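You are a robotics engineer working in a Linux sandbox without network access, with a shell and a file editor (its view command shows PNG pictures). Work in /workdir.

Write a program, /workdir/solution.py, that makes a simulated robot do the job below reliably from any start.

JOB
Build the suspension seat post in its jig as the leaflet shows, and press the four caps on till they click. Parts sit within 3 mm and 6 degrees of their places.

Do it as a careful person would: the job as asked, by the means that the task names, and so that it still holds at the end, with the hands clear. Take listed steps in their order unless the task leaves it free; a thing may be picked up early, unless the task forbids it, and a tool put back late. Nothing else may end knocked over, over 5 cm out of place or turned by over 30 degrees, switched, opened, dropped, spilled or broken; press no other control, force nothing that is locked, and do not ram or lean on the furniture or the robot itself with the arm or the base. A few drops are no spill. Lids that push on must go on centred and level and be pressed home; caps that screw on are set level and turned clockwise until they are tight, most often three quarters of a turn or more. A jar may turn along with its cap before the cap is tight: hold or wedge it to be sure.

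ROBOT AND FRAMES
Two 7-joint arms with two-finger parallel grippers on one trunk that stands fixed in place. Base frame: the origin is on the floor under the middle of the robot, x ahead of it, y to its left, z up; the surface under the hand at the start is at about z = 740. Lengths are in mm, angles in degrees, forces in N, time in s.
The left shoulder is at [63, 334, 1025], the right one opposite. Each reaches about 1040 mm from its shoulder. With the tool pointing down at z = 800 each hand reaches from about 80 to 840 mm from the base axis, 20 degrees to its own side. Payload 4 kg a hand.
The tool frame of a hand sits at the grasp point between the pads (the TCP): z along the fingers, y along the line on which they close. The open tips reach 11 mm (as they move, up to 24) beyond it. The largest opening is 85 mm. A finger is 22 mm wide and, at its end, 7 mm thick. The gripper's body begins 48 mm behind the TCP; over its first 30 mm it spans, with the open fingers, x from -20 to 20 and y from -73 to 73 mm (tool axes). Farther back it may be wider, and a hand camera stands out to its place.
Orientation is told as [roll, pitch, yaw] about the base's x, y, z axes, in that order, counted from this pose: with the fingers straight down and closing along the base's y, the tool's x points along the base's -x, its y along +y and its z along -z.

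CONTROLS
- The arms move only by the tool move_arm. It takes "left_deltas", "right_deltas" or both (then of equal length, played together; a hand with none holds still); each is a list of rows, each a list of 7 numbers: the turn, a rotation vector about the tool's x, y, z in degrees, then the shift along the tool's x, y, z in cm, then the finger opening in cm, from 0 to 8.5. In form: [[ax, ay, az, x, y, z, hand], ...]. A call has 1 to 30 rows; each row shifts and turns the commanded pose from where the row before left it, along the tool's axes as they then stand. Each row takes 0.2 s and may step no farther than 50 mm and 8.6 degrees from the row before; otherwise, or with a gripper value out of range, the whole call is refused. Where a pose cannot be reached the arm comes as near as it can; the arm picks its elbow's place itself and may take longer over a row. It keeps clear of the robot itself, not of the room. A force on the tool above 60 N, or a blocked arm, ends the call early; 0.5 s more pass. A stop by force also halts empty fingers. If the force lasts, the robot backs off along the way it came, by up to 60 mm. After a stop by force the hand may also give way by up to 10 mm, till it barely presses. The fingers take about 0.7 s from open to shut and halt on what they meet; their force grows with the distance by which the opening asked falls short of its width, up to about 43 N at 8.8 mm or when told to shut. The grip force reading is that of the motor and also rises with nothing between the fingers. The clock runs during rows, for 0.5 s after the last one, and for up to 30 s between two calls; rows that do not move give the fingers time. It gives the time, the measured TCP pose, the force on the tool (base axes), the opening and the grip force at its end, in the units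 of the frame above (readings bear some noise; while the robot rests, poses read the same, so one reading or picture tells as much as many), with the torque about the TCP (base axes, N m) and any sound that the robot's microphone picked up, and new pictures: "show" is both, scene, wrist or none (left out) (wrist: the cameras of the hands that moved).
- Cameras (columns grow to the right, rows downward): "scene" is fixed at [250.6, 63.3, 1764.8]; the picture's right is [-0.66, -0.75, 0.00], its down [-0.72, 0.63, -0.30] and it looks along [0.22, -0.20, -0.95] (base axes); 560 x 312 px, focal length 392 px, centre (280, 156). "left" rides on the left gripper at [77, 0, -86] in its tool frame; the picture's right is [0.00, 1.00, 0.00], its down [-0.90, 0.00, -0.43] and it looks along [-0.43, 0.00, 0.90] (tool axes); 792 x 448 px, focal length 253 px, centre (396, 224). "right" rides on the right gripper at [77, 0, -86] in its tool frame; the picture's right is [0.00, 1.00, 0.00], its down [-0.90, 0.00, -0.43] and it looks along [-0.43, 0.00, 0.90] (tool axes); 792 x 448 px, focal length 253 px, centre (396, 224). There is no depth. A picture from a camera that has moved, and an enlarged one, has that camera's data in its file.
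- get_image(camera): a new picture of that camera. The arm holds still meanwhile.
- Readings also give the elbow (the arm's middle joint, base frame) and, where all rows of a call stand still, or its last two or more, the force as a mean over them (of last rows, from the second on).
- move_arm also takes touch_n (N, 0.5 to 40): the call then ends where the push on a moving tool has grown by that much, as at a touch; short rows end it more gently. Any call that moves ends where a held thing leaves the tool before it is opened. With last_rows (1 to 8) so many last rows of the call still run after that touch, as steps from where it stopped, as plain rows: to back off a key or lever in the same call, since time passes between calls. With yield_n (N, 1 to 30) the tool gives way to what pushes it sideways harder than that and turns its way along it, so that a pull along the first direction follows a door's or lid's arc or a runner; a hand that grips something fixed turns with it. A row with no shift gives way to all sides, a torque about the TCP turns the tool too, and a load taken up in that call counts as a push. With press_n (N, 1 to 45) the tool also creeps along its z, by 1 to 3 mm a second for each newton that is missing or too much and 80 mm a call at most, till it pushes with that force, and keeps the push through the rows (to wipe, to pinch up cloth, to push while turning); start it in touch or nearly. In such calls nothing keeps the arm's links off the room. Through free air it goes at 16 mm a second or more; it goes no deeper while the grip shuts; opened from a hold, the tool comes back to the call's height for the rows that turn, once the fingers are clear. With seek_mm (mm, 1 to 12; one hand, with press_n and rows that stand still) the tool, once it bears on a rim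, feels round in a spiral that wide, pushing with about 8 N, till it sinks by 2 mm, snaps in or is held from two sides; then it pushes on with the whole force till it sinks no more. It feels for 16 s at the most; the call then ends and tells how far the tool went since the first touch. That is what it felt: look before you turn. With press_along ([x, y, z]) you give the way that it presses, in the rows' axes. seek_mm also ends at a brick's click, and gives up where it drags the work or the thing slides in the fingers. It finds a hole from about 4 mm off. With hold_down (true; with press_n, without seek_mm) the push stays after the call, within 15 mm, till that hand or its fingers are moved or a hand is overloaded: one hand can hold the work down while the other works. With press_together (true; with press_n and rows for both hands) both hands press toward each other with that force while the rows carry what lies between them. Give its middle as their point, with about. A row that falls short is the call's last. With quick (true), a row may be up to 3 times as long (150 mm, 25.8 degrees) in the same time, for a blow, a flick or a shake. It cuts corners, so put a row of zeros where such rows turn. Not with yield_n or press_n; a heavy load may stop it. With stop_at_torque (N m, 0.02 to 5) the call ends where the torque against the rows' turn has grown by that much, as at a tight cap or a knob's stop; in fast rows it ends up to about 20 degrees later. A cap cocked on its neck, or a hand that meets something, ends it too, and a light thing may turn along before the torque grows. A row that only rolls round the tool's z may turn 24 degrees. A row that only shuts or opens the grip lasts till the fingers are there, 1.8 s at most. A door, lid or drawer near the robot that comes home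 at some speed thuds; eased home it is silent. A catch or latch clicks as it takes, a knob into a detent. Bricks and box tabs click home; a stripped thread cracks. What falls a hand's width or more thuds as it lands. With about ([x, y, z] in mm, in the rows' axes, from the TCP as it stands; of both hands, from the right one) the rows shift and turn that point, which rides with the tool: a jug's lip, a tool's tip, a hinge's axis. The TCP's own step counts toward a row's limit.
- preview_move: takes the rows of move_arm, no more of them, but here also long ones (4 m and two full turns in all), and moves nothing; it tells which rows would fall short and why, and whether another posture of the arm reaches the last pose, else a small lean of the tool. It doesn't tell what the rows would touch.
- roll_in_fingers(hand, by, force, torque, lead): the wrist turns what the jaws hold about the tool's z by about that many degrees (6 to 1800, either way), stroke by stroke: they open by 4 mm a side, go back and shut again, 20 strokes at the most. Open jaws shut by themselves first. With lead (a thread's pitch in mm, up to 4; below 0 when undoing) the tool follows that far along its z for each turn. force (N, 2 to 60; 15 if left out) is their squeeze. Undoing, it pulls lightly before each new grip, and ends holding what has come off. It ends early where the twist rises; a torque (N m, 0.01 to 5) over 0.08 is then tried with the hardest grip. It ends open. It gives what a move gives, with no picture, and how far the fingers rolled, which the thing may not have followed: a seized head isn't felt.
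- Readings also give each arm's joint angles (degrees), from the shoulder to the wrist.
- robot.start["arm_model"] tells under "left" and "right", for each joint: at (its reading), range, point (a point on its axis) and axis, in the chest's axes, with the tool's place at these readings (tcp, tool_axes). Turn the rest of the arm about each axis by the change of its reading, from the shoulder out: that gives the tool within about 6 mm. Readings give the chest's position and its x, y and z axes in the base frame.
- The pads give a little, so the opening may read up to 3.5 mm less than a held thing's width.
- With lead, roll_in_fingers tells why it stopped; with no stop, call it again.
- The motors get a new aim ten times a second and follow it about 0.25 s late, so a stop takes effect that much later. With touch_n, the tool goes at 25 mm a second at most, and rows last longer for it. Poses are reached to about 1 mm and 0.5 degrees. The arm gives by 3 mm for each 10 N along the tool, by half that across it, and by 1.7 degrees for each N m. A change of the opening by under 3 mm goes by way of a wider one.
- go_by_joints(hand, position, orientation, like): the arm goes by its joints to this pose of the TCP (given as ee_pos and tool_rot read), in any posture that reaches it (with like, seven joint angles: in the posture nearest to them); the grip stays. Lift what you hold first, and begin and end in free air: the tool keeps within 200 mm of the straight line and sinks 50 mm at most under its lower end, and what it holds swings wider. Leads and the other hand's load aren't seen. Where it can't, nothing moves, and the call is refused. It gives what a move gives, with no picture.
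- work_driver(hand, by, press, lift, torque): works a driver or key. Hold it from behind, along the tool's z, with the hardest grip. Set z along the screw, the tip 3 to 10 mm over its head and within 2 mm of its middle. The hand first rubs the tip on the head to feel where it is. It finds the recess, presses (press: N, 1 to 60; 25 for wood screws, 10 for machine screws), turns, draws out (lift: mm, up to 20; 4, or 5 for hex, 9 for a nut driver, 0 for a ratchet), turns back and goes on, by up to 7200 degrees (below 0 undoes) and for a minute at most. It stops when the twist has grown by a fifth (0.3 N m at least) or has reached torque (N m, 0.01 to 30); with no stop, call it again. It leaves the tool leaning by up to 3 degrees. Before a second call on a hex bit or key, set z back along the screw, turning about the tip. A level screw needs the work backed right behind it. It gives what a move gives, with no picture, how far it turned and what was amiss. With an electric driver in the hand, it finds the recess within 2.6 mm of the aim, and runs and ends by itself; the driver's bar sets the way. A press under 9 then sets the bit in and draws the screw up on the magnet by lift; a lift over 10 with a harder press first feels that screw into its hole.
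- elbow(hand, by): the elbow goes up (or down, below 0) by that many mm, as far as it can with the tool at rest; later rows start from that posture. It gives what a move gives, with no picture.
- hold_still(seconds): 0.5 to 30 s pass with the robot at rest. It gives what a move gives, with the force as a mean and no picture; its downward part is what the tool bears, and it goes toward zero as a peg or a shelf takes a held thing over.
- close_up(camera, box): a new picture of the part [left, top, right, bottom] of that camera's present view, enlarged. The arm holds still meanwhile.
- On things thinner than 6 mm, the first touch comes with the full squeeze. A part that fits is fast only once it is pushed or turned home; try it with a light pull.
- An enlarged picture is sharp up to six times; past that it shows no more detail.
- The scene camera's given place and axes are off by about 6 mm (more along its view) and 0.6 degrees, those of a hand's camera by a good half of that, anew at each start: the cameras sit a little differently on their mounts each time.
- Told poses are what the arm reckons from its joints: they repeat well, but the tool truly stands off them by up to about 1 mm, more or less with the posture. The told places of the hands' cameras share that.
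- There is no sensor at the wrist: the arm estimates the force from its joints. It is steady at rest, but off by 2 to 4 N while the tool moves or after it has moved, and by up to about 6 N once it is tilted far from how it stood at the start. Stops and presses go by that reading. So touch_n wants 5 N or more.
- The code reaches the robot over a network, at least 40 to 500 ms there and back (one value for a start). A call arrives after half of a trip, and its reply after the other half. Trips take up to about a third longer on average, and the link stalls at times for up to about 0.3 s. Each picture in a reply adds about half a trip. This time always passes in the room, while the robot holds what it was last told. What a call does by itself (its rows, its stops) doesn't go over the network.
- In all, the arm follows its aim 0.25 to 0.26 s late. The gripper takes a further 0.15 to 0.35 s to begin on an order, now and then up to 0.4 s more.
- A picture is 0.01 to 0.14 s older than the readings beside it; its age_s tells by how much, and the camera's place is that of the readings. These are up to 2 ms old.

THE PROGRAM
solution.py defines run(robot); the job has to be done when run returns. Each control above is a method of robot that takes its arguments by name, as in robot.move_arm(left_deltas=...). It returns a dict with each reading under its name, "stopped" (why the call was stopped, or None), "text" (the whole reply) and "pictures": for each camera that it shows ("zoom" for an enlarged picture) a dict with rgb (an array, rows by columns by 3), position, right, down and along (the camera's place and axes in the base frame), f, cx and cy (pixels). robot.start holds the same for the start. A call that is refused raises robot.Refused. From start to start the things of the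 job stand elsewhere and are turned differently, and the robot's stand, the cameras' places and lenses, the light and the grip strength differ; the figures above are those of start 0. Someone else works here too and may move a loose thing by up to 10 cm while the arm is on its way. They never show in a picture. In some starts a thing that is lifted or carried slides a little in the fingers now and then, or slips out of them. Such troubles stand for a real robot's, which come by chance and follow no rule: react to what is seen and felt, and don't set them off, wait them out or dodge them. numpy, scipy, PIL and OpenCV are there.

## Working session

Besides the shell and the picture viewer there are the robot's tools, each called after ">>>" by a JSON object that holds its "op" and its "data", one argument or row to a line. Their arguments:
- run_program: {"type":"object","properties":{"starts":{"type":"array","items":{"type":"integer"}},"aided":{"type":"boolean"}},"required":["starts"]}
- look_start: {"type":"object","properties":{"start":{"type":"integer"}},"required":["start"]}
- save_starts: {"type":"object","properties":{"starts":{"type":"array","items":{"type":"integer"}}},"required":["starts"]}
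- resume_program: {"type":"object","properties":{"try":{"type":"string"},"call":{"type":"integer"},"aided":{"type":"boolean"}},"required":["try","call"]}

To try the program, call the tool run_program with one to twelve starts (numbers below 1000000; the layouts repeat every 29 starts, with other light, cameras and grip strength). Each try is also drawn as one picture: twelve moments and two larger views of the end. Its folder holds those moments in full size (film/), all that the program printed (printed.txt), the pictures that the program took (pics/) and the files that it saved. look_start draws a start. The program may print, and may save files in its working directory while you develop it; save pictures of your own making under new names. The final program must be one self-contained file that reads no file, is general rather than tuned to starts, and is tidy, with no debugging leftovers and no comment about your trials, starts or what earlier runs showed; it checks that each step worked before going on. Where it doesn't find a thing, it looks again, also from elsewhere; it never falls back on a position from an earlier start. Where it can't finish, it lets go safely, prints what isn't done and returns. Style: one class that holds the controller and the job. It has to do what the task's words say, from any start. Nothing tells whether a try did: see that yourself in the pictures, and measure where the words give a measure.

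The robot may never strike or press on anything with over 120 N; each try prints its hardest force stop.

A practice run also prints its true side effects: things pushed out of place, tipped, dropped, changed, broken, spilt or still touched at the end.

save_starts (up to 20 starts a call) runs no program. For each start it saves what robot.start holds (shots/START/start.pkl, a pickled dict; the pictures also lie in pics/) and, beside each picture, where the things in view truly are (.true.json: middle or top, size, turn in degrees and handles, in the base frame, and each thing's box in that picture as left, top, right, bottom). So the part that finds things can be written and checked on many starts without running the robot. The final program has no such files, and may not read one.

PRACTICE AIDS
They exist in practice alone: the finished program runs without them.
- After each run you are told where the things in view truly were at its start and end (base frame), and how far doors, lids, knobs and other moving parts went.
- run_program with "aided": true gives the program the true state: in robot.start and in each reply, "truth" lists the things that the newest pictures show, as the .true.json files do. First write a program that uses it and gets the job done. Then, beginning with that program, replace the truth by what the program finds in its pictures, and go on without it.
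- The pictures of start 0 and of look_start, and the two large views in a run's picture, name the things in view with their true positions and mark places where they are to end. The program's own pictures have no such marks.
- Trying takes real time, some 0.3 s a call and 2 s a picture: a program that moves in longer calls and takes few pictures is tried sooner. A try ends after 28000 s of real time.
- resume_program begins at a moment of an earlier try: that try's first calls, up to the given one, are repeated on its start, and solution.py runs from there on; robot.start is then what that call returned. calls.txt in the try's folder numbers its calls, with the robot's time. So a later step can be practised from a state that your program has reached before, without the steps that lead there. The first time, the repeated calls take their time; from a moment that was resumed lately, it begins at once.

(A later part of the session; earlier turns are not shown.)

>>> {"op": "run_program", "data": {
  "starts": [377038,426618,476153,525726,575298,624854,674417,723956,773533,823102,872650,922207],
  "aided": false
}}

```text
start 377038: the program ran to its end; ended at 2550 s after 837 calls; force stops 0; side effects: none; picture: runs/021_start377038/film.png
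truly, at the start (base frame, mm): pivot pin middle [357.0, -233.0, 777.0], turned -82.0 degrees; red link middle [435.0, -225.0, 763.0], turned -90.0 degrees; pivot pin middle [596.0, -261.0, 761.0], turned 117.0 degrees; red link middle [480.0, -225.0, 763.0], turned -90.0 degrees; pivot pin middle [352.0, -304.0, 777.0], turned 138.0 degrees; red link middle [525.0, -225.0, 763.0], turned -90.0 degrees; pivot pin middle [297.0, -282.0, 777.0], turned 73.0 degrees; red link middle [570.0, -225.0, 763.0], turned -92.0 degrees; seat post middle [530.0, 125.0, 773.0], turned -90.0 degrees; saddle cradle middle [530.0, -90.0, 773.0], turned 90.0 degrees; rubber damper middle [576.0, 309.0, 764.0], turned -176.0 degrees; pin cap middle [287.0, 351.0, 758.0], turned -170.0 degrees; pin cap middle [287.0, 20.0, 758.0], turned -52.0 degrees; pin cap middle [638.0, 162.0, 746.0], turned -95.0 degrees; pin cap middle [463.0, 344.0, 758.0], turned 84.0 degrees; post jig middle [380.0, 68.0, 768.0], turned -90.0 degrees
truly, at the end (base frame, mm): pivot pin middle [350.0, 20.0, 777.0], turned -97.0 degrees; red link middle [386.0, -76.0, 768.0], turned -103.0 degrees; pivot pin middle [486.0, -47.0, 759.0], turned -87.0 degrees; red link middle [353.0, -16.0, 776.0], turned -105.0 degrees; pivot pin middle [445.0, 19.0, 769.0], turned 148.0 degrees; red link middle [525.0, -225.0, 763.0], turned -90.0 degrees; pivot pin middle [351.0, -51.0, 774.0], turned 80.0 degrees; red link middle [471.0, -3.0, 763.0], turned -56.0 degrees; seat post middle [356.0, 138.0, 791.0], turned -98.0 degrees; saddle cradle middle [402.0, -70.0, 784.0], turned 97.0 degrees; rubber damper middle [381.0, -21.0, 781.0], turned -25.0 degrees; pin cap middle [287.0, 351.0, 758.0], turned -170.0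 degrees; pin cap middle [287.0, 20.0, 758.0], turned -52.0 degrees; pin cap middle [638.0, 162.0, 746.0], turned -95.0 degrees; pin cap middle [463.0, 344.0, 758.0], turned 84.0 degrees
Step 5: the link slipped out of the fingers.
Step 8: the cradle does not go into its place.
Step 8: the cradle slipped out of the fingers.
Step 8: the cradle does not go into its place.
Step 8: the cradle does not go into its place.
Step 8: the cradle does not go into its place.
Step 8: the link slipped out of the fingers.
Step 8: the fingers did not close on the cap.
Step 8: the cradle does not go into its place.
Step 8: the cradle is not in its place.
Step 9: the damper is not in its place.
Step 9: the damper is not in its place.
Step 9: the fingers met something above the damper.
Step 9: the fingers met something above the damper.
Step 9: the fingers met something above the damper.
Step 9: the fingers met something above the damper.
Step 9: the fingers met something above the damper.
Step 9: the fingers met something above the damper.
Step 9: the fingers met something above the damper.
Step 9: the fingers met something above the damper.
Step 9: the fingers met something above the damper.
Step 9: the fingers met something above the damper.
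Not finished: the damper could not be fitted. Still to be fitted: damper, link, link, cap, cap, cap, cap.

start 426618: the program ran to its end; ended at 853 s after 419 calls; force stops 0; side effects: none; picture: runs/021_start426618/film.png
truly, at the start (base frame, mm): pivot pin middle [535.0, -106.0, 777.0], turned 107.0 degrees; red link middle [485.0, -175.0, 763.0], turned -90.0 degrees; pivot pin middle [663.0, -179.0, 765.0], turned -143.0 degrees; red link middle [530.0, -175.0, 763.0], turned -90.0 degrees; pivot pin middle [542.0, -275.0, 777.0], turned -103.0 degrees; red link middle [575.0, -175.0, 763.0], turned -90.0 degrees; pivot pin middle [375.0, -241.0, 777.0], turned 30.0 degrees; red link middle [620.0, -175.0, 763.0], turned -90.0 degrees; seat post middle [580.0, 175.0, 773.0], turned -90.0 degrees; saddle cradle middle [580.0, -40.0, 773.0], turned 90.0 degrees; rubber damper middle [662.0, 121.0, 759.0], turned -32.0 degrees; pin cap middle [403.0, 437.0, 746.0], turned -86.0 degrees; pin cap middle [295.0, 230.0, 746.0], turned -62.0 degrees; pin cap middle [500.0, 403.0, 758.0], turned -81.0 degrees; pin cap middle [406.0, 393.0, 758.0], turned 10.0 degrees; post jig middle [430.0, 118.0, 768.0], turned -90.0 degrees
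truly, at the end (base frame, mm): pivot pin middle [392.0, 59.0, 784.0], turned 107.0 degrees; red link middle [406.0, 27.0, 769.0], turned -65.0 degrees; pivot pin middle [470.0, -5.0, 784.0], turned 155.0 degrees; red link middle [454.0, 27.0, 769.0], turned -65.0 degrees; pivot pin middle [422.0, -4.0, 784.0], turned -133.0 degrees; red link middle [455.0, 27.0, 799.0], turned -65.0 degrees; pivot pin middle [440.0, 59.0, 784.0], turned 60.0 degrees; red link middle [407.0, 27.0, 799.0], turned -65.0 degrees; seat post middle [416.0, 175.0, 784.0], turned -90.0 degrees; saddle cradle middle [446.0, -12.0, 784.0], turned 90.0 degrees; rubber damper middle [430.0, 27.0, 783.0], turned -108.0 degrees; pin cap middle [422.0, -4.0, 808.0], turned -176.0 degrees; pin cap middle [470.0, -5.0, 808.0], turned -29.0 degrees; pin cap middle [392.0, 59.0, 808.0], turned -125.0 degrees; pin cap middle [440.0, 59.0, 808.0], turned -33.0 degrees
Step 9: the damper slipped out of the fingers.
Step 9: the fingers did not close on the damper.
Step 15: the cap slipped out of the fingers.
The seat post is built and its four caps are on.

start 476153: the program ran to its end; ended at 687 s after 295 calls; force stops 0; side effects: none; picture: runs/021_start476153/film.png
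truly, at the start (base frame, mm): pivot pin middle [547.0, -191.0, 777.0], turned -167.0 degrees; red link middle [385.0, -275.0, 763.0], turned -90.0 degrees; pivot pin middle [393.0, -350.0, 777.0], turned -155.0 degrees; red link middle [430.0, -275.0, 763.0], turned -90.0 degrees; pivot pin middle [231.0, -260.0, 777.0], turned -82.0 degrees; red link middle [475.0, -275.0, 763.0], turned -90.0 degrees; pivot pin middle [416.0, -41.0, 777.0], turned -74.0 degrees; red link middle [520.0, -275.0, 763.0], turned -90.0 degrees; seat post middle [480.0, 75.0, 773.0], turned -90.0 degrees; saddle cradle middle [480.0, -140.0, 773.0], turned 90.0 degrees; rubber damper middle [347.0, 282.0, 764.0], turned 171.0 degrees; pin cap middle [434.0, 371.0, 746.0], turned 32.0 degrees; pin cap middle [423.0, 305.0, 758.0], turned -24.0 degrees; pin cap middle [532.0, 269.0, 758.0], turned -178.0 degrees; pin cap middle [329.0, 393.0, 746.0], turned 98.0 degrees; post jig middle [330.0, 18.0, 768.0], turned -90.0 degrees
truly, at the end (base frame, mm): pivot pin middle [370.0, -104.0, 784.0], turned -167.0 degrees; red link middle [306.0, -72.0, 769.0], turned -65.0 degrees; pivot pin middle [292.0, -40.0, 784.0], turned -95.0 degrees; red link middle [354.0, -72.0, 769.0], turned -65.0 degrees; pivot pin middle [322.0, -104.0, 784.0], turned -67.0 degrees; red link middle [354.0, -73.0, 799.0], turned -65.0 degrees; pivot pin middle [340.0, -40.0, 784.0], turned -58.0 degrees; red link middle [307.0, -73.0, 799.0], turned -65.0 degrees; seat post middle [316.0, 75.0, 784.0], turned -90.0 degrees; saddle cradle middle [346.0, -112.0, 784.0], turned 90.0 degrees; rubber damper middle [331.0, -72.0, 783.0], turned 141.0 degrees; pin cap middle [370.0, -104.0, 808.0], turned -30.0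 degrees; pin cap middle [292.0, -40.0, 808.0], turned -101.0 degrees; pin cap middle [322.0, -104.0, 808.0], turned 135.0 degrees; pin cap middle [340.0, -40.0, 808.0], turned 160.0 degrees
The seat post is built and its four caps are on.

start 525726: the program ran to its end; ended at 646 s after 316 calls; force stops 0; side effects: none; picture: runs/021_start525726/film.png
truly, at the start (base frame, mm): red link middle [385.0, -175.0, 763.0], turned -90.0 degrees; pivot pin middle [594.0, -260.0, 747.0], turned 93.0 degrees; red link middle [430.0, -175.0, 763.0], turned -90.0 degrees; pivot pin middle [282.0, -240.0, 777.0], turned -91.0 degrees; red link middle [475.0, -175.0, 763.0], turned -90.0 degrees; pivot pin middle [538.0, 10.0, 777.0], turned -8.0 degrees; red link middle [520.0, -175.0, 763.0], turned -90.0 degrees; seat post middle [480.0, 175.0, 773.0], turned -90.0 degrees; saddle cradle middle [480.0, -40.0, 773.0], turned 90.0 degrees; rubber damper middle [483.0, 376.0, 764.0], turned -54.0 degrees; pin cap middle [322.0, 472.0, 746.0], turned -135.0 degrees; pin cap middle [543.0, 319.0, 758.0], turned 98.0 degrees; post leaflet middle [737.0, 109.0, 873.0], turned -81.0 degrees; post jig middle [330.0, 118.0, 768.0], turned -90.0 degrees; post work board middle [390.0, 50.0, 750.0], turned -90.0 degrees
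truly, at the end (base frame, mm): red link middle [355.0, 28.0, 769.0], turned -65.0 degrees; pivot pin middle [322.0, -3.0, 784.0], turned 37.0 degrees; red link middle [306.0, 29.0, 769.0], turned -65.0 degrees; red link middle [355.0, 29.0, 799.0], turned -65.0 degrees; pivot pin middle [370.0, -4.0, 784.0], turned -24.0 degrees; red link middle [307.0, 29.0, 799.0], turned -65.0 degrees; seat post middle [316.0, 177.0, 784.0], turned -90.0 degrees; saddle cradle middle [346.0, -10.0, 784.0], turned 90.0 degrees; rubber damper middle [331.0, 29.0, 783.0], turned 171.0 degrees; pin cap middle [292.0, 61.0, 808.0], turned 136.0 degrees; pin cap middle [370.0, -4.0, 808.0], turned -46.0 degrees; pin cap middle [340.0, 60.0, 808.0], turned 69.0 degrees; pin cap middle [322.0, -3.0, 808.0], turned 104.0 degrees; yellow cloth middle [626.0, 532.0, 758.0], its own corners [[510.0, 494.0, 741.0], [601.0, 527.0, 741.0], [744.0, 627.0, 741.0], [636.0, 486.0, 795.0]], 21% lying open
The seat post is built and its four caps are on.

start 575298: the program ran to its end; ended at 948 s after 457 calls; force stops 0; side effects: none; picture: runs/021_start575298/film.png
truly, at the start (base frame, mm): pivot pin middle [576.0, -138.0, 777.0], turned -102.0 degrees; red link middle [435.0, -225.0, 763.0], turned -90.0 degrees; pivot pin middle [355.0, -255.0, 777.0], turned -118.0 degrees; red link middle [480.0, -225.0, 763.0], turned -90.0 degrees; pivot pin middle [642.0, -22.0, 747.0], turned 85.0 degrees; red link middle [525.0, -225.0, 763.0], turned -90.0 degrees; pivot pin middle [253.0, -106.0, 747.0], turned -74.0 degrees; red link middle [570.0, -225.0, 763.0], turned -90.0 degrees; seat post middle [530.0, 125.0, 773.0], turned -90.0 degrees; saddle cradle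 middle [530.0, -90.0, 773.0], turned 90.0 degrees; rubber damper middle [471.0, 399.0, 752.0], turned 107.0 degrees; pin cap middle [638.0, 225.0, 746.0], turned -68.0 degrees; pin cap middle [536.0, 370.0, 746.0], turned -97.0 degrees; pin cap middle [318.0, 257.0, 758.0], turned 28.0 degrees; pin cap middle [321.0, 327.0, 758.0], turned -45.0 degrees; post jig middle [380.0, 68.0, 768.0], turned -90.0 degrees
truly, at the end (base frame, mm): pivot pin middle [419.0, -55.0, 784.0], turned -100.0 degrees; red link middle [404.0, -23.0, 769.0], turned -65.0 degrees; red link middle [357.0, -23.0, 769.0], turned 115.0 degrees; pivot pin middle [371.0, -55.0, 784.0], turned 167.0 degrees; red link middle [405.0, -23.0, 799.0], turned -65.0 degrees; red link middle [357.0, -23.0, 799.0], turned -65.0 degrees; seat post middle [366.0, 125.0, 784.0], turned -90.0 degrees; saddle cradle middle [396.0, -62.0, 784.0], turned 90.0 degrees; rubber damper middle [380.0, -23.0, 783.0], turned 107.0 degrees; pin cap middle [419.0, -55.0, 808.0], turned 23.0 degrees; pin cap middle [371.0, -55.0, 808.0], turned -155.0 degrees; pin cap middle [389.0, 9.0, 808.0], turned 14.0 degrees
Step 3: the pin slipped out of the fingers.
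Step 8: the cradle slipped out of the fingers.
Step 15: the fingers did not close on the cap.
The seat post is built and its four caps are on.

start 624854: the program ran to its end; ended at 768 s after 391 calls; force stops 0; side effects: none; picture: runs/021_start624854/film.png
truly, at the start (base frame, mm): pivot pin middle [617.0, -169.0, 777.0], turned -64.0 degrees; red link middle [585.0, -275.0, 763.0], turned -90.0 degrees; pivot pin middle [741.0, -345.0, 777.0], turned -146.0 degrees; red link middle [630.0, -275.0, 763.0], turned -90.0 degrees; pivot pin middle [617.0, 92.0, 777.0], turned 20.0 degrees; red link middle [675.0, -275.0, 763.0], turned -90.0 degrees; pivot pin middle [434.0, 36.0, 777.0], turned 67.0 degrees; red link middle [720.0, -275.0, 763.0], turned -90.0 degrees; seat post middle [680.0, 75.0, 773.0], turned -90.0 degrees; saddle cradle middle [680.0, -140.0, 773.0], turned 90.0 degrees; rubber damper middle [672.0, 347.0, 752.0], turned -62.0 degrees; pin cap middle [530.0, 214.0, 758.0], turned 60.0 degrees; pin cap middle [423.0, 338.0, 746.0], turned 142.0 degrees; pin cap middle [787.0, 256.0, 746.0], turned 7.0 degrees; pin cap middle [393.0, 273.0, 746.0], turned 73.0 degrees; post jig middle [530.0, 18.0, 768.0], turned -90.0 degrees
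truly, at the end (base frame, mm): pivot pin middle [570.0, -104.0, 784.0], turned -48.0 degrees; red link middle [507.0, -72.0, 769.0], turned -65.0 degrees; pivot pin middle [522.0, -104.0, 784.0], turned -117.0 degrees; red link middle [555.0, -72.0, 769.0], turned -65.0 degrees; pivot pin middle [492.0, -40.0, 784.0], turned 6.0 degrees; red link middle [555.0, -72.0, 799.0], turned -65.0 degrees; pivot pin middle [540.0, -40.0, 784.0], turned 68.0 degrees; red link middle [507.0, -72.0, 799.0], turned -65.0 degrees; seat post middle [517.0, 76.0, 784.0], turned -90.0 degrees; saddle cradle middle [547.0, -111.0, 784.0], turned 91.0 degrees; rubber damper middle [531.0, -72.0, 783.0], turned -63.0 degrees; pin cap middle [492.0, -40.0, 808.0], turned 47.0 degrees; pin cap middle [522.0, -104.0, 808.0], turned -132.0 degrees; pin cap middle [540.0, -40.0, 808.0], turned -20.0 degrees; pin cap middle [570.0, -104.0, 808.0], turned 107.0 degrees
The seat post is built and its four caps are on.

start 674417: the program ran to its end; ended at 654 s after 320 calls; force stops 0; side effects: none; picture: runs/021_start674417/film.png
truly, at the start (base frame, mm): pivot pin middle [456.0, -287.0, 777.0], turned -9.0 degrees; red link middle [535.0, -325.0, 763.0], turned -90.0 degrees; pivot pin middle [741.0, -338.0, 765.0], turned 78.0 degrees; red link middle [580.0, -325.0, 763.0], turned -90.0 degrees; pivot pin middle [593.0, -140.0, 777.0], turned -3.0 degrees; red link middle [625.0, -325.0, 763.0], turned -90.0 degrees; pivot pin middle [537.0, -247.0, 777.0], turned 9.0 degrees; red link middle [670.0, -325.0, 763.0], turned -90.0 degrees; seat post middle [630.0, 25.0, 773.0], turned -90.0 degrees; saddle cradle middle [630.0, -190.0, 773.0], turned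 90.0 degrees; rubber damper middle [720.0, 225.0, 752.0], turned -176.0 degrees; pin cap middle [390.0, 84.0, 758.0], turned 130.0 degrees; pin cap middle [439.0, 341.0, 746.0], turned 55.0 degrees; pin cap middle [337.0, -42.0, 746.0], turned 142.0 degrees; pin cap middle [755.0, 130.0, 746.0], turned -126.0 degrees; post jig middle [480.0, -32.0, 768.0], turned -90.0 degrees
truly, at the end (base frame, mm): pivot pin middle [490.0, -90.0, 784.0], turned 22.0 degrees; red link middle [457.0, -123.0, 769.0], turned -65.0 degrees; pivot pin middle [520.0, -154.0, 784.0], turned 92.0 degrees; red link middle [505.0, -122.0, 769.0], turned -65.0 degrees; pivot pin middle [472.0, -154.0, 784.0], turned -19.0 degrees; red link middle [505.0, -122.0, 799.0], turned -65.0 degrees; pivot pin middle [442.0, -90.0, 784.0], turned 25.0 degrees; red link middle [457.0, -123.0, 799.0], turned -64.0 degrees; seat post middle [466.0, 25.0, 784.0], turned -90.0 degrees; saddle cradle middle [496.0, -161.0, 784.0], turned 90.0 degrees; rubber damper middle [481.0, -122.0, 783.0], turned 94.0 degrees; pin cap middle [520.0, -154.0, 808.0], turned 55.0 degrees; pin cap middle [442.0, -90.0, 808.0], turned 87.0 degrees; pin cap middle [490.0, -90.0, 808.0], turned -94.0 degrees; pin cap middle [472.0, -154.0, 808.0], turned -158.0 degrees
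The seat post is built and its four caps are on.

start 723956: the program ran to its end; ended at 667 s after 317 calls; force stops 0; side effects: none; picture: runs/021_start723956/film.png
truly, at the start (base frame, mm): pivot pin middle [466.0, -269.0, 777.0], turned 50.0 degrees; red link middle [435.0, -375.0, 763.0], turned -90.0 degrees; pivot pin middle [436.0, -465.0, 777.0], turned 46.0 degrees; red link middle [480.0, -375.0, 763.0], turned -90.0 degrees; pivot pin middle [621.0, -413.0, 765.0], turned -112.0 degrees; red link middle [525.0, -375.0, 763.0], turned -90.0 degrees; pivot pin middle [624.0, -266.0, 765.0], turned 65.0 degrees; red link middle [570.0, -375.0, 763.0], turned -90.0 degrees; seat post middle [530.0, -25.0, 773.0], turned -90.0 degrees; saddle cradle middle [530.0, -240.0, 773.0], turned 90.0 degrees; rubber damper middle [505.0, 224.0, 758.0], turned 168.0 degrees; pin cap middle [451.0, 283.0, 746.0], turned 173.0 degrees; pin cap middle [622.0, 240.0, 746.0], turned -2.0 degrees; pin cap middle [651.0, 112.0, 746.0], turned -87.0 degrees; pin cap middle [635.0, -53.0, 746.0], turned -110.0 degrees; post jig middle [380.0, -82.0, 768.0], turned -90.0 degrees
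truly, at the end (base frame, mm): pivot pin middle [342.0, -140.0, 784.0], turned 109.0 degrees; red link middle [357.0, -173.0, 769.0], turned -65.0 degrees; pivot pin middle [390.0, -141.0, 784.0], turned 90.0 degrees; red link middle [405.0, -173.0, 769.0], turned -65.0 degrees; pivot pin middle [420.0, -205.0, 784.0], turned -81.0 degrees; red link middle [405.0, -173.0, 799.0], turned -65.0 degrees; pivot pin middle [372.0, -204.0, 784.0], turned 95.0 degrees; red link middle [357.0, -173.0, 799.0], turned -65.0 degrees; seat post middle [366.0, -25.0, 784.0], turned -90.0 degrees; saddle cradle middle [396.0, -212.0, 784.0], turned 90.0 degrees; rubber damper middle [380.0, -173.0, 783.0], turned -15.0 degrees; pin cap middle [372.0, -204.0, 808.0], turned 126.0 degrees; pin cap middle [390.0, -141.0, 808.0], turned -59.0 degrees; pin cap middle [420.0, -205.0, 808.0], turned -112.0 degrees; pin cap middle [342.0, -141.0, 808.0], turned -99.0 degrees
The seat post is built and its four caps are on.

start 773533: the program ran to its end; ended at 638 s after 324 calls; force stops 0; side effects: none; picture: runs/021_start773533/film.png
truly, at the start (base frame, mm): pivot pin middle [519.0, -317.0, 777.0], turned 168.0 degrees; red link middle [435.0, -225.0, 763.0], turned -90.0 degrees; pivot pin middle [299.0, -254.0, 777.0], turned 94.0 degrees; red link middle [480.0, -225.0, 763.0], turned -90.0 degrees; pivot pin middle [637.0, 8.0, 747.0], turned 86.0 degrees; red link middle [525.0, -225.0, 763.0], turned -90.0 degrees; pivot pin middle [293.0, -201.0, 777.0], turned 123.0 degrees; red link middle [570.0, -225.0, 763.0], turned -90.0 degrees; seat post middle [530.0, 125.0, 773.0], turned -90.0 degrees; saddle cradle middle [530.0, -90.0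, 773.0], turned 90.0 degrees; rubber damper middle [501.0, 352.0, 764.0], turned 65.0 degrees; pin cap middle [635.0, 295.0, 746.0], turned 53.0 degrees; pin cap middle [294.0, 422.0, 746.0], turned 43.0 degrees; pin cap middle [488.0, 424.0, 746.0], turned -32.0 degrees; pin cap middle [379.0, 331.0, 758.0], turned -27.0 degrees; post jig middle [380.0, 68.0, 768.0], turned -90.0 degrees
truly, at the end (base frame, mm): pivot pin middle [420.0, -54.0, 784.0], turned 124.0 degrees; red link middle [357.0, -23.0, 769.0], turned -65.0 degrees; pivot pin middle [342.0, 10.0, 784.0], turned 108.0 degrees; red link middle [357.0, -23.0, 799.0], turned -65.0 degrees; pivot pin middle [372.0, -54.0, 784.0], turned -94.0 degrees; red link middle [405.0, -23.0, 799.0], turned -65.0 degrees; pivot pin middle [389.0, 10.0, 784.0], turned 139.0 degrees; red link middle [404.0, -22.0, 769.0], turned -64.0 degrees; seat post middle [366.0, 125.0, 784.0], turned -90.0 degrees; saddle cradle middle [396.0, -61.0, 784.0], turned 90.0 degrees; rubber damper middle [380.0, -23.0, 783.0], turned -10.0 degrees; pin cap middle [389.0, 10.0, 808.0], turned 12.0 degrees; pin cap middle [420.0, -54.0, 808.0], turned -11.0 degrees; pin cap middle [372.0, -54.0, 808.0], turned -91.0 degrees; pin cap middle [342.0, 10.0, 808.0], turned -28.0 degrees
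The seat post is built and its four caps are on.

start 823102: the program ran to its end; ended at 867 s after 420 calls; force stops 0; side effects: none; picture: runs/021_start823102/film.png
truly, at the start (base frame, mm): pivot pin middle [330.0, -378.0, 777.0], turned 97.0 degrees; red link middle [385.0, -325.0, 763.0], turned -90.0 degrees; pivot pin middle [574.0, -188.0, 765.0], turned 89.0 degrees; red link middle [430.0, -325.0, 763.0], turned -90.0 degrees; pivot pin middle [574.0, -304.0, 765.0], turned -169.0 degrees; red link middle [475.0, -325.0, 763.0], turned -90.0 degrees; pivot pin middle [242.0, -175.0, 777.0], turned 2.0 degrees; red link middle [520.0, -325.0, 763.0], turned -90.0 degrees; seat post middle [480.0, 25.0, 773.0], turned -90.0 degrees; saddle cradle middle [480.0, -190.0, 773.0], turned 90.0 degrees; rubber damper middle [433.0, 277.0, 758.0], turned -90.0 degrees; pin cap middle [354.0, 244.0, 758.0], turned 52.0 degrees; pin cap middle [246.0, -24.0, 758.0], turned -151.0 degrees; pin cap middle [592.0, 162.0, 746.0], turned -73.0 degrees; pin cap middle [481.0, 295.0, 746.0], turned -14.0 degrees; post jig middle [330.0, -32.0, 768.0], turned -90.0 degrees
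truly, at the end (base frame, mm): pivot pin middle [292.0, -90.0, 784.0], turned 159.0 degrees; red link middle [307.0, -121.0, 799.0], turned -65.0 degrees; pivot pin middle [321.0, -153.0, 784.0], turned 74.0 degrees; red link middle [306.0, -122.0, 769.0], turned -65.0 degrees; pivot pin middle [370.0, -154.0, 784.0], turned -172.0 degrees; red link middle [355.0, -121.0, 799.0], turned -65.0 degrees; pivot pin middle [340.0, -89.0, 784.0], turned 17.0 degrees; red link middle [354.0, -122.0, 769.0], turned -65.0 degrees; seat post middle [316.0, 26.0, 784.0], turned -90.0 degrees; saddle cradle middle [346.0, -160.0, 784.0], turned 90.0 degrees; rubber damper middle [331.0, -121.0, 783.0], turned 89.0 degrees; pin cap middle [292.0, -90.0, 808.0], turned -23.0 degrees; pin cap middle [370.0, -154.0, 808.0], turned -180.0 degrees; pin cap middle [321.0, -153.0, 808.0], turned -158.0 degrees; pin cap middle [340.0, -89.0, 808.0], turned -175.0 degrees
Step 4: the pin slipped out of the fingers.
Step 6: the link slipped out of the fingers.
The seat post is built and its four caps are on.

start 872650: the program ran to its end; ended at 818 s after 346 calls; force stops 0; side effects: none; picture: runs/021_start872650/film.png
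truly, at the start (base frame, mm): pivot pin middle [721.0, -241.0, 765.0], turned 33.0 degrees; red link middle [535.0, -225.0, 763.0], turned -90.0 degrees; pivot pin middle [514.0, -131.0, 777.0], turned -53.0 degrees; red link middle [580.0, -225.0, 763.0], turned -90.0 degrees; pivot pin middle [390.0, 40.0, 777.0], turned -84.0 degrees; red link middle [625.0, -225.0, 763.0], turned -90.0 degrees; pivot pin middle [405.0, -294.0, 777.0], turned -159.0 degrees; red link middle [670.0, -225.0, 763.0], turned -90.0 degrees; seat post middle [630.0, 125.0, 773.0], turned -90.0 degrees; saddle cradle middle [630.0, -90.0, 773.0], turned 90.0 degrees; rubber damper middle [502.0, 383.0, 752.0], turned -155.0 degrees; pin cap middle [340.0, 319.0, 749.0], turned 100.0 degrees; pin cap middle [607.0, 336.0, 758.0], turned 5.0 degrees; pin cap middle [753.0, 290.0, 749.0], turned -89.0 degrees; pin cap middle [731.0, 0.0, 746.0], turned -135.0 degrees; post jig middle [480.0, 68.0, 768.0], turned -90.0 degrees
truly, at the end (base frame, mm): pivot pin middle [520.0, -54.0, 784.0], turned 62.0 degrees; red link middle [457.0, -23.0, 769.0], turned -65.0 degrees; pivot pin middle [442.0, 9.0, 784.0], turned -54.0 degrees; red link middle [505.0, -22.0, 769.0], turned -65.0 degrees; pivot pin middle [490.0, 10.0, 784.0], turned -81.0 degrees; red link middle [505.0, -23.0, 799.0], turned -65.0 degrees; red link middle [457.0, -23.0, 799.0], turned -64.0 degrees; seat post middle [466.0, 125.0, 784.0], turned -90.0 degrees; saddle cradle middle [496.0, -62.0, 784.0], turned 90.0 degrees; rubber damper middle [481.0, -23.0, 783.0], turned -154.0 degrees; pin cap middle [520.0, -54.0, 808.0], turned 160.0 degrees; pin cap middle [442.0, 9.0, 808.0], turned -42.0 degrees; pin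 cap middle [472.0, -55.0, 808.0], turned 66.0 degrees; pin cap middle [490.0, 10.0, 808.0], turned -121.0 degrees
Step 13: the fingers did not close on the cap.
The seat post is built and its four caps are on.

start 922207: the program ran to its end; ended at 634 s after 309 calls; force stops 0; side effects: none; picture: runs/021_start922207/film.png
truly, at the start (base frame, mm): pivot pin middle [568.0, -372.0, 765.0], turned 105.0 degrees; red link middle [385.0, -325.0, 763.0], turned -90.0 degrees; pivot pin middle [332.0, -344.0, 777.0], turned 177.0 degrees; red link middle [430.0, -325.0, 763.0], turned -90.0 degrees; pivot pin middle [347.0, -414.0, 777.0], turned 147.0 degrees; red link middle [475.0, -325.0, 763.0], turned -90.0 degrees; pivot pin middle [493.0, -419.0, 777.0], turned 112.0 degrees; red link middle [520.0, -325.0, 763.0], turned -90.0 degrees; seat post middle [480.0, 25.0, 773.0], turned -90.0 degrees; saddle cradle middle [480.0, -190.0, 773.0], turned 90.0 degrees; rubber damper middle [549.0, -58.0, 764.0], turned 2.0 degrees; pin cap middle [365.0, 237.0, 758.0], turned 66.0 degrees; pin cap middle [382.0, 283.0, 746.0], turned -89.0 degrees; pin cap middle [343.0, 313.0, 746.0], turned -141.0 degrees; pin cap middle [538.0, 299.0, 746.0], turned -145.0 degrees; post leaflet middle [734.0, -23.0, 873.0], turned -90.0 degrees
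truly, at the end (base frame, mm): pivot pin middle [369.0, -154.0, 784.0], turned 135.0 degrees; red link middle [307.0, -123.0, 769.0], turned -65.0 degrees; red link middle [354.0, -122.0, 769.0], turned -65.0 degrees; pivot pin middle [291.0, -90.0, 784.0], turned -152.0 degrees; red link middle [354.0, -123.0, 799.0], turned -65.0 degrees; pivot pin middle [321.0, -154.0, 784.0], turned 158.0 degrees; red link middle [306.0, -123.0, 799.0], turned -65.0 degrees; seat post middle [315.0, 25.0, 784.0], turned -90.0 degrees; saddle cradle middle [345.0, -162.0, 784.0], turned 90.0 degrees; rubber damper middle [331.0, -122.0, 783.0], turned -29.0 degrees; pin cap middle [291.0, -90.0, 808.0], turned 52.0 degrees; pin cap middle [339.0, -90.0, 808.0], turned -104.0 degrees; pin cap middle [321.0, -154.0, 808.0], turned -170.0 degrees; pin cap middle [369.0, -154.0, 808.0], turned 122.0 degrees
The seat post is built and its four caps are on.
```

```bash
cd /workdir; md5sum solution.py; cp solution.py /tmp/solution_021.py; cp -r src /tmp/src_021; ls runs/021_start377038 | head; ls runs/021_start377038/pics | wc -l; ls runs/021_start377038/pics | sed -n 1,6p; grep close_up runs/021_start377038/calls.txt | awk '{printf "%d:%s@%s ", NR, $1, $2}' | cut -c1-1500
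```

```text
48d1f02a6ff0f7d490d5d5afa126385a  solution.py
calls.txt
film
film.png
pics
printed.txt
solution.py
536
000_left.json
000_left.png
000_right.json
000_right.png
000_scene.json
000_scene.png
1:4@20.4 2:6@22.9 3:8@25.4 4:9@25.6 5:11@28.9 6:13@33.1 7:15@35.1 8:17@38.4 9:21@49.1 10:23@51.6 11:25@54.1 12:26@54.4 13:28@56.5 14:30@59.9 15:32@62.0 16:34@65.4 17:39@112.0 18:45@122.2 19:50@128.6 20:52@132.7 21:58@143.9 22:65@152.8 23:67@156.3 24:69@159.9 25:75@170.4 26:81@178.6 27:83@182.3 28:85@186.2 29:91@205.4 30:96@212.2 31:98@214.9 32:104@224.5 33:106@228.2 34:108@229.6 35:110@233.2 36:112@234.7 37:114@238.3 38:116@240.0 39:118@243.6 40:120@245.1 41:122@248.8 42:124@253.4 43:126@257.1 44:128@267.7 45:130@271.4 46:132@302.8 47:134@306.5 48:136@317.4 49:138@321.1 50:140@353.2 51:147@364.0 52:153@373.1 53:155@376.0 54:160@392.5 55:167@404.1 56:172@411.9 57:177@426.9 58:184@437.9 59:190@447.0 60:192@450.8 61:198@459.9 62:205@469.8 63:213@479.7 64:227@514.3 65:229@518.0 66:231@519.9 67:233@523.6 68:235@534.1 69:237@537.8 70:239@570.9 71:241@574.6 72:247@592.7 73:249@596.4 74:251@597.9 75:253@601.8 76:255@612.5 77:257@616.2 78:262@659.9 79:264@663.5 80:266@670.2 81:268@674.1 82:270@683.5 83:272@687.4 84:274@717.2 85:276@720.8 86:281@735.9 87:289@746.6 88:296@754.9 89:309@790.3 90:311@793.9 91:313@795.7 92:315@799.3 93:317@809.5 94:319@813.3 95:321@846.8 96:323@850.5 97:329@867.7 98:335@876.7 99:342@887.3 100:356@921.6 101:358@925.3 102:360@926.8 103:362@930.4 104:364@941.1 105:366@944.8 106:368@976.3 107:370@980.0 108:372@986.4 109:374@990.3 110:376@999.3 111:378@1003.0 112:380@1036.6 113:382@1040.3 114:387@1060.6 115:389@1064.3 116:395@1081.7 117:402@1091.5 118:409@1102.1
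```

View /workdir/runs/021_start377038/film.png

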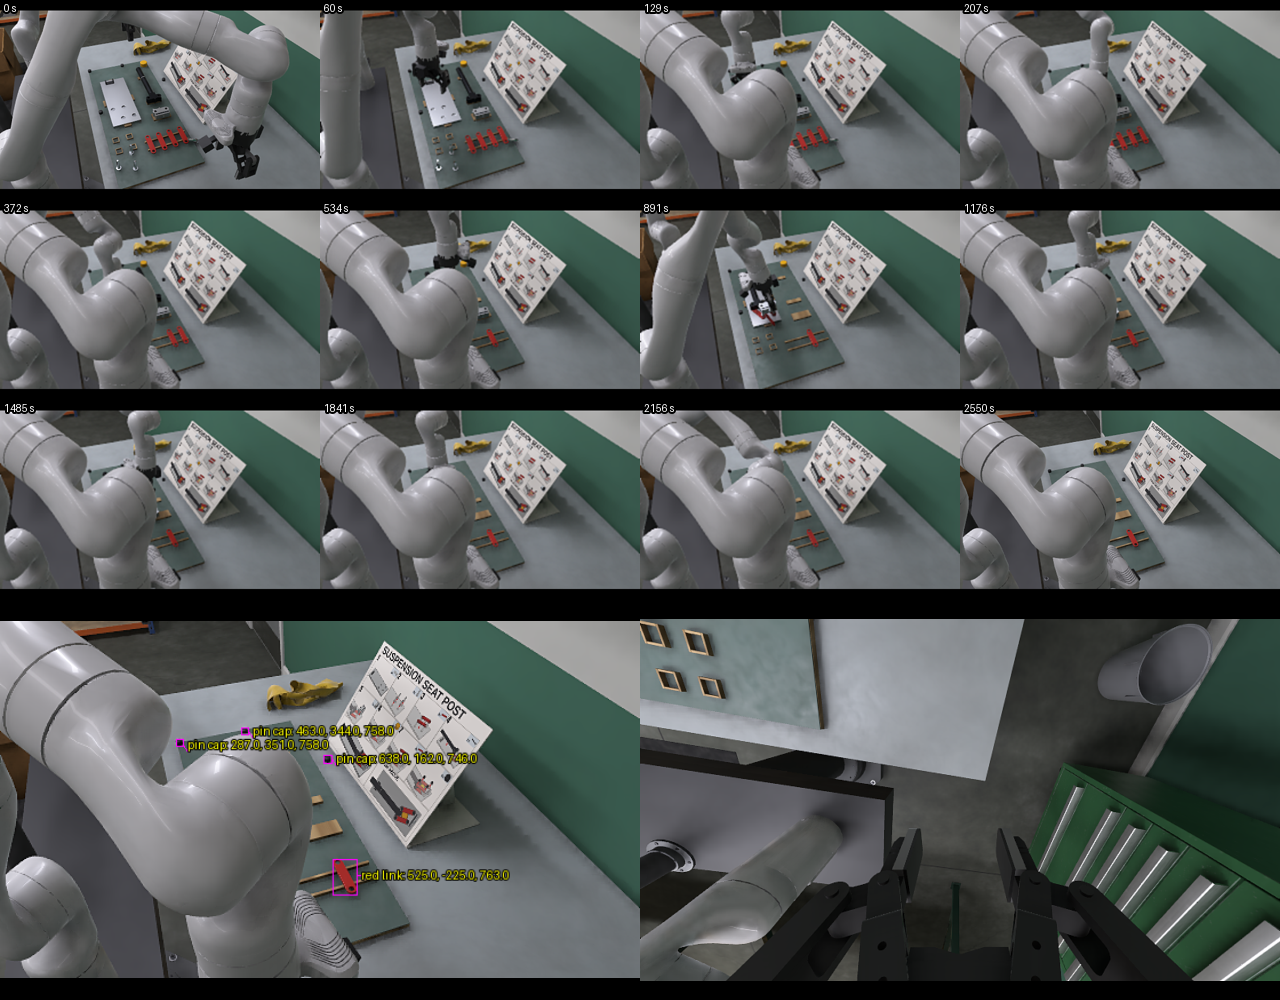

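```bash
cd /workdir && ls runs/021_start377038/pics | grep png | sed -n '33,70p' | tr '\n' ' '; python - <<'EOF'
import cv2,glob,numpy as np
F=sorted(f for f in glob.glob('/workdir/runs/021_start377038/pics/*.png') if '/000_' not in f)
ims=[]
for n in (33,34,35,42,46,47,48,50,53,56,57,60):
    im=cv2.resize(cv2.imread(F[n-1]),(480,272),interpolation=cv2.INTER_AREA); cv2.putText(im,str(n),(5,22),0,.7,(0,255,255),2); ims.append(im)
cv2.imwrite('/tmp/s.png',np.vstack([np.hstack(ims[i:i+3]) for i in range(0,12,3)]))
EOF
```

```text
118_zoom.png 120_zoom.png 127_zoom.png 129_zoom.png 131_zoom.png 134_zoom.png 136_zoom.png 138_zoom.png 140_zoom.png 142_zoom.png 144_zoom.png 147_zoom.png 149_zoom.png 151_zoom.png 154_zoom.png 156_zoom.png 159_zoom.png 161_zoom.png 163_zoom.png 166_zoom.png 169_zoom.png 176_zoom.png 183_zoom.png 185_zoom.png 191_zoom.png 198_zoom.png 203_zoom.png 209_zoom.png 216_zoom.png 223_zoom.png 225_zoom.png 231_zoom.png 239_zoom.png 247_zoom.png 262_zoom.png 264_zoom.png 266_zoom.png 268_zoom.png 
```

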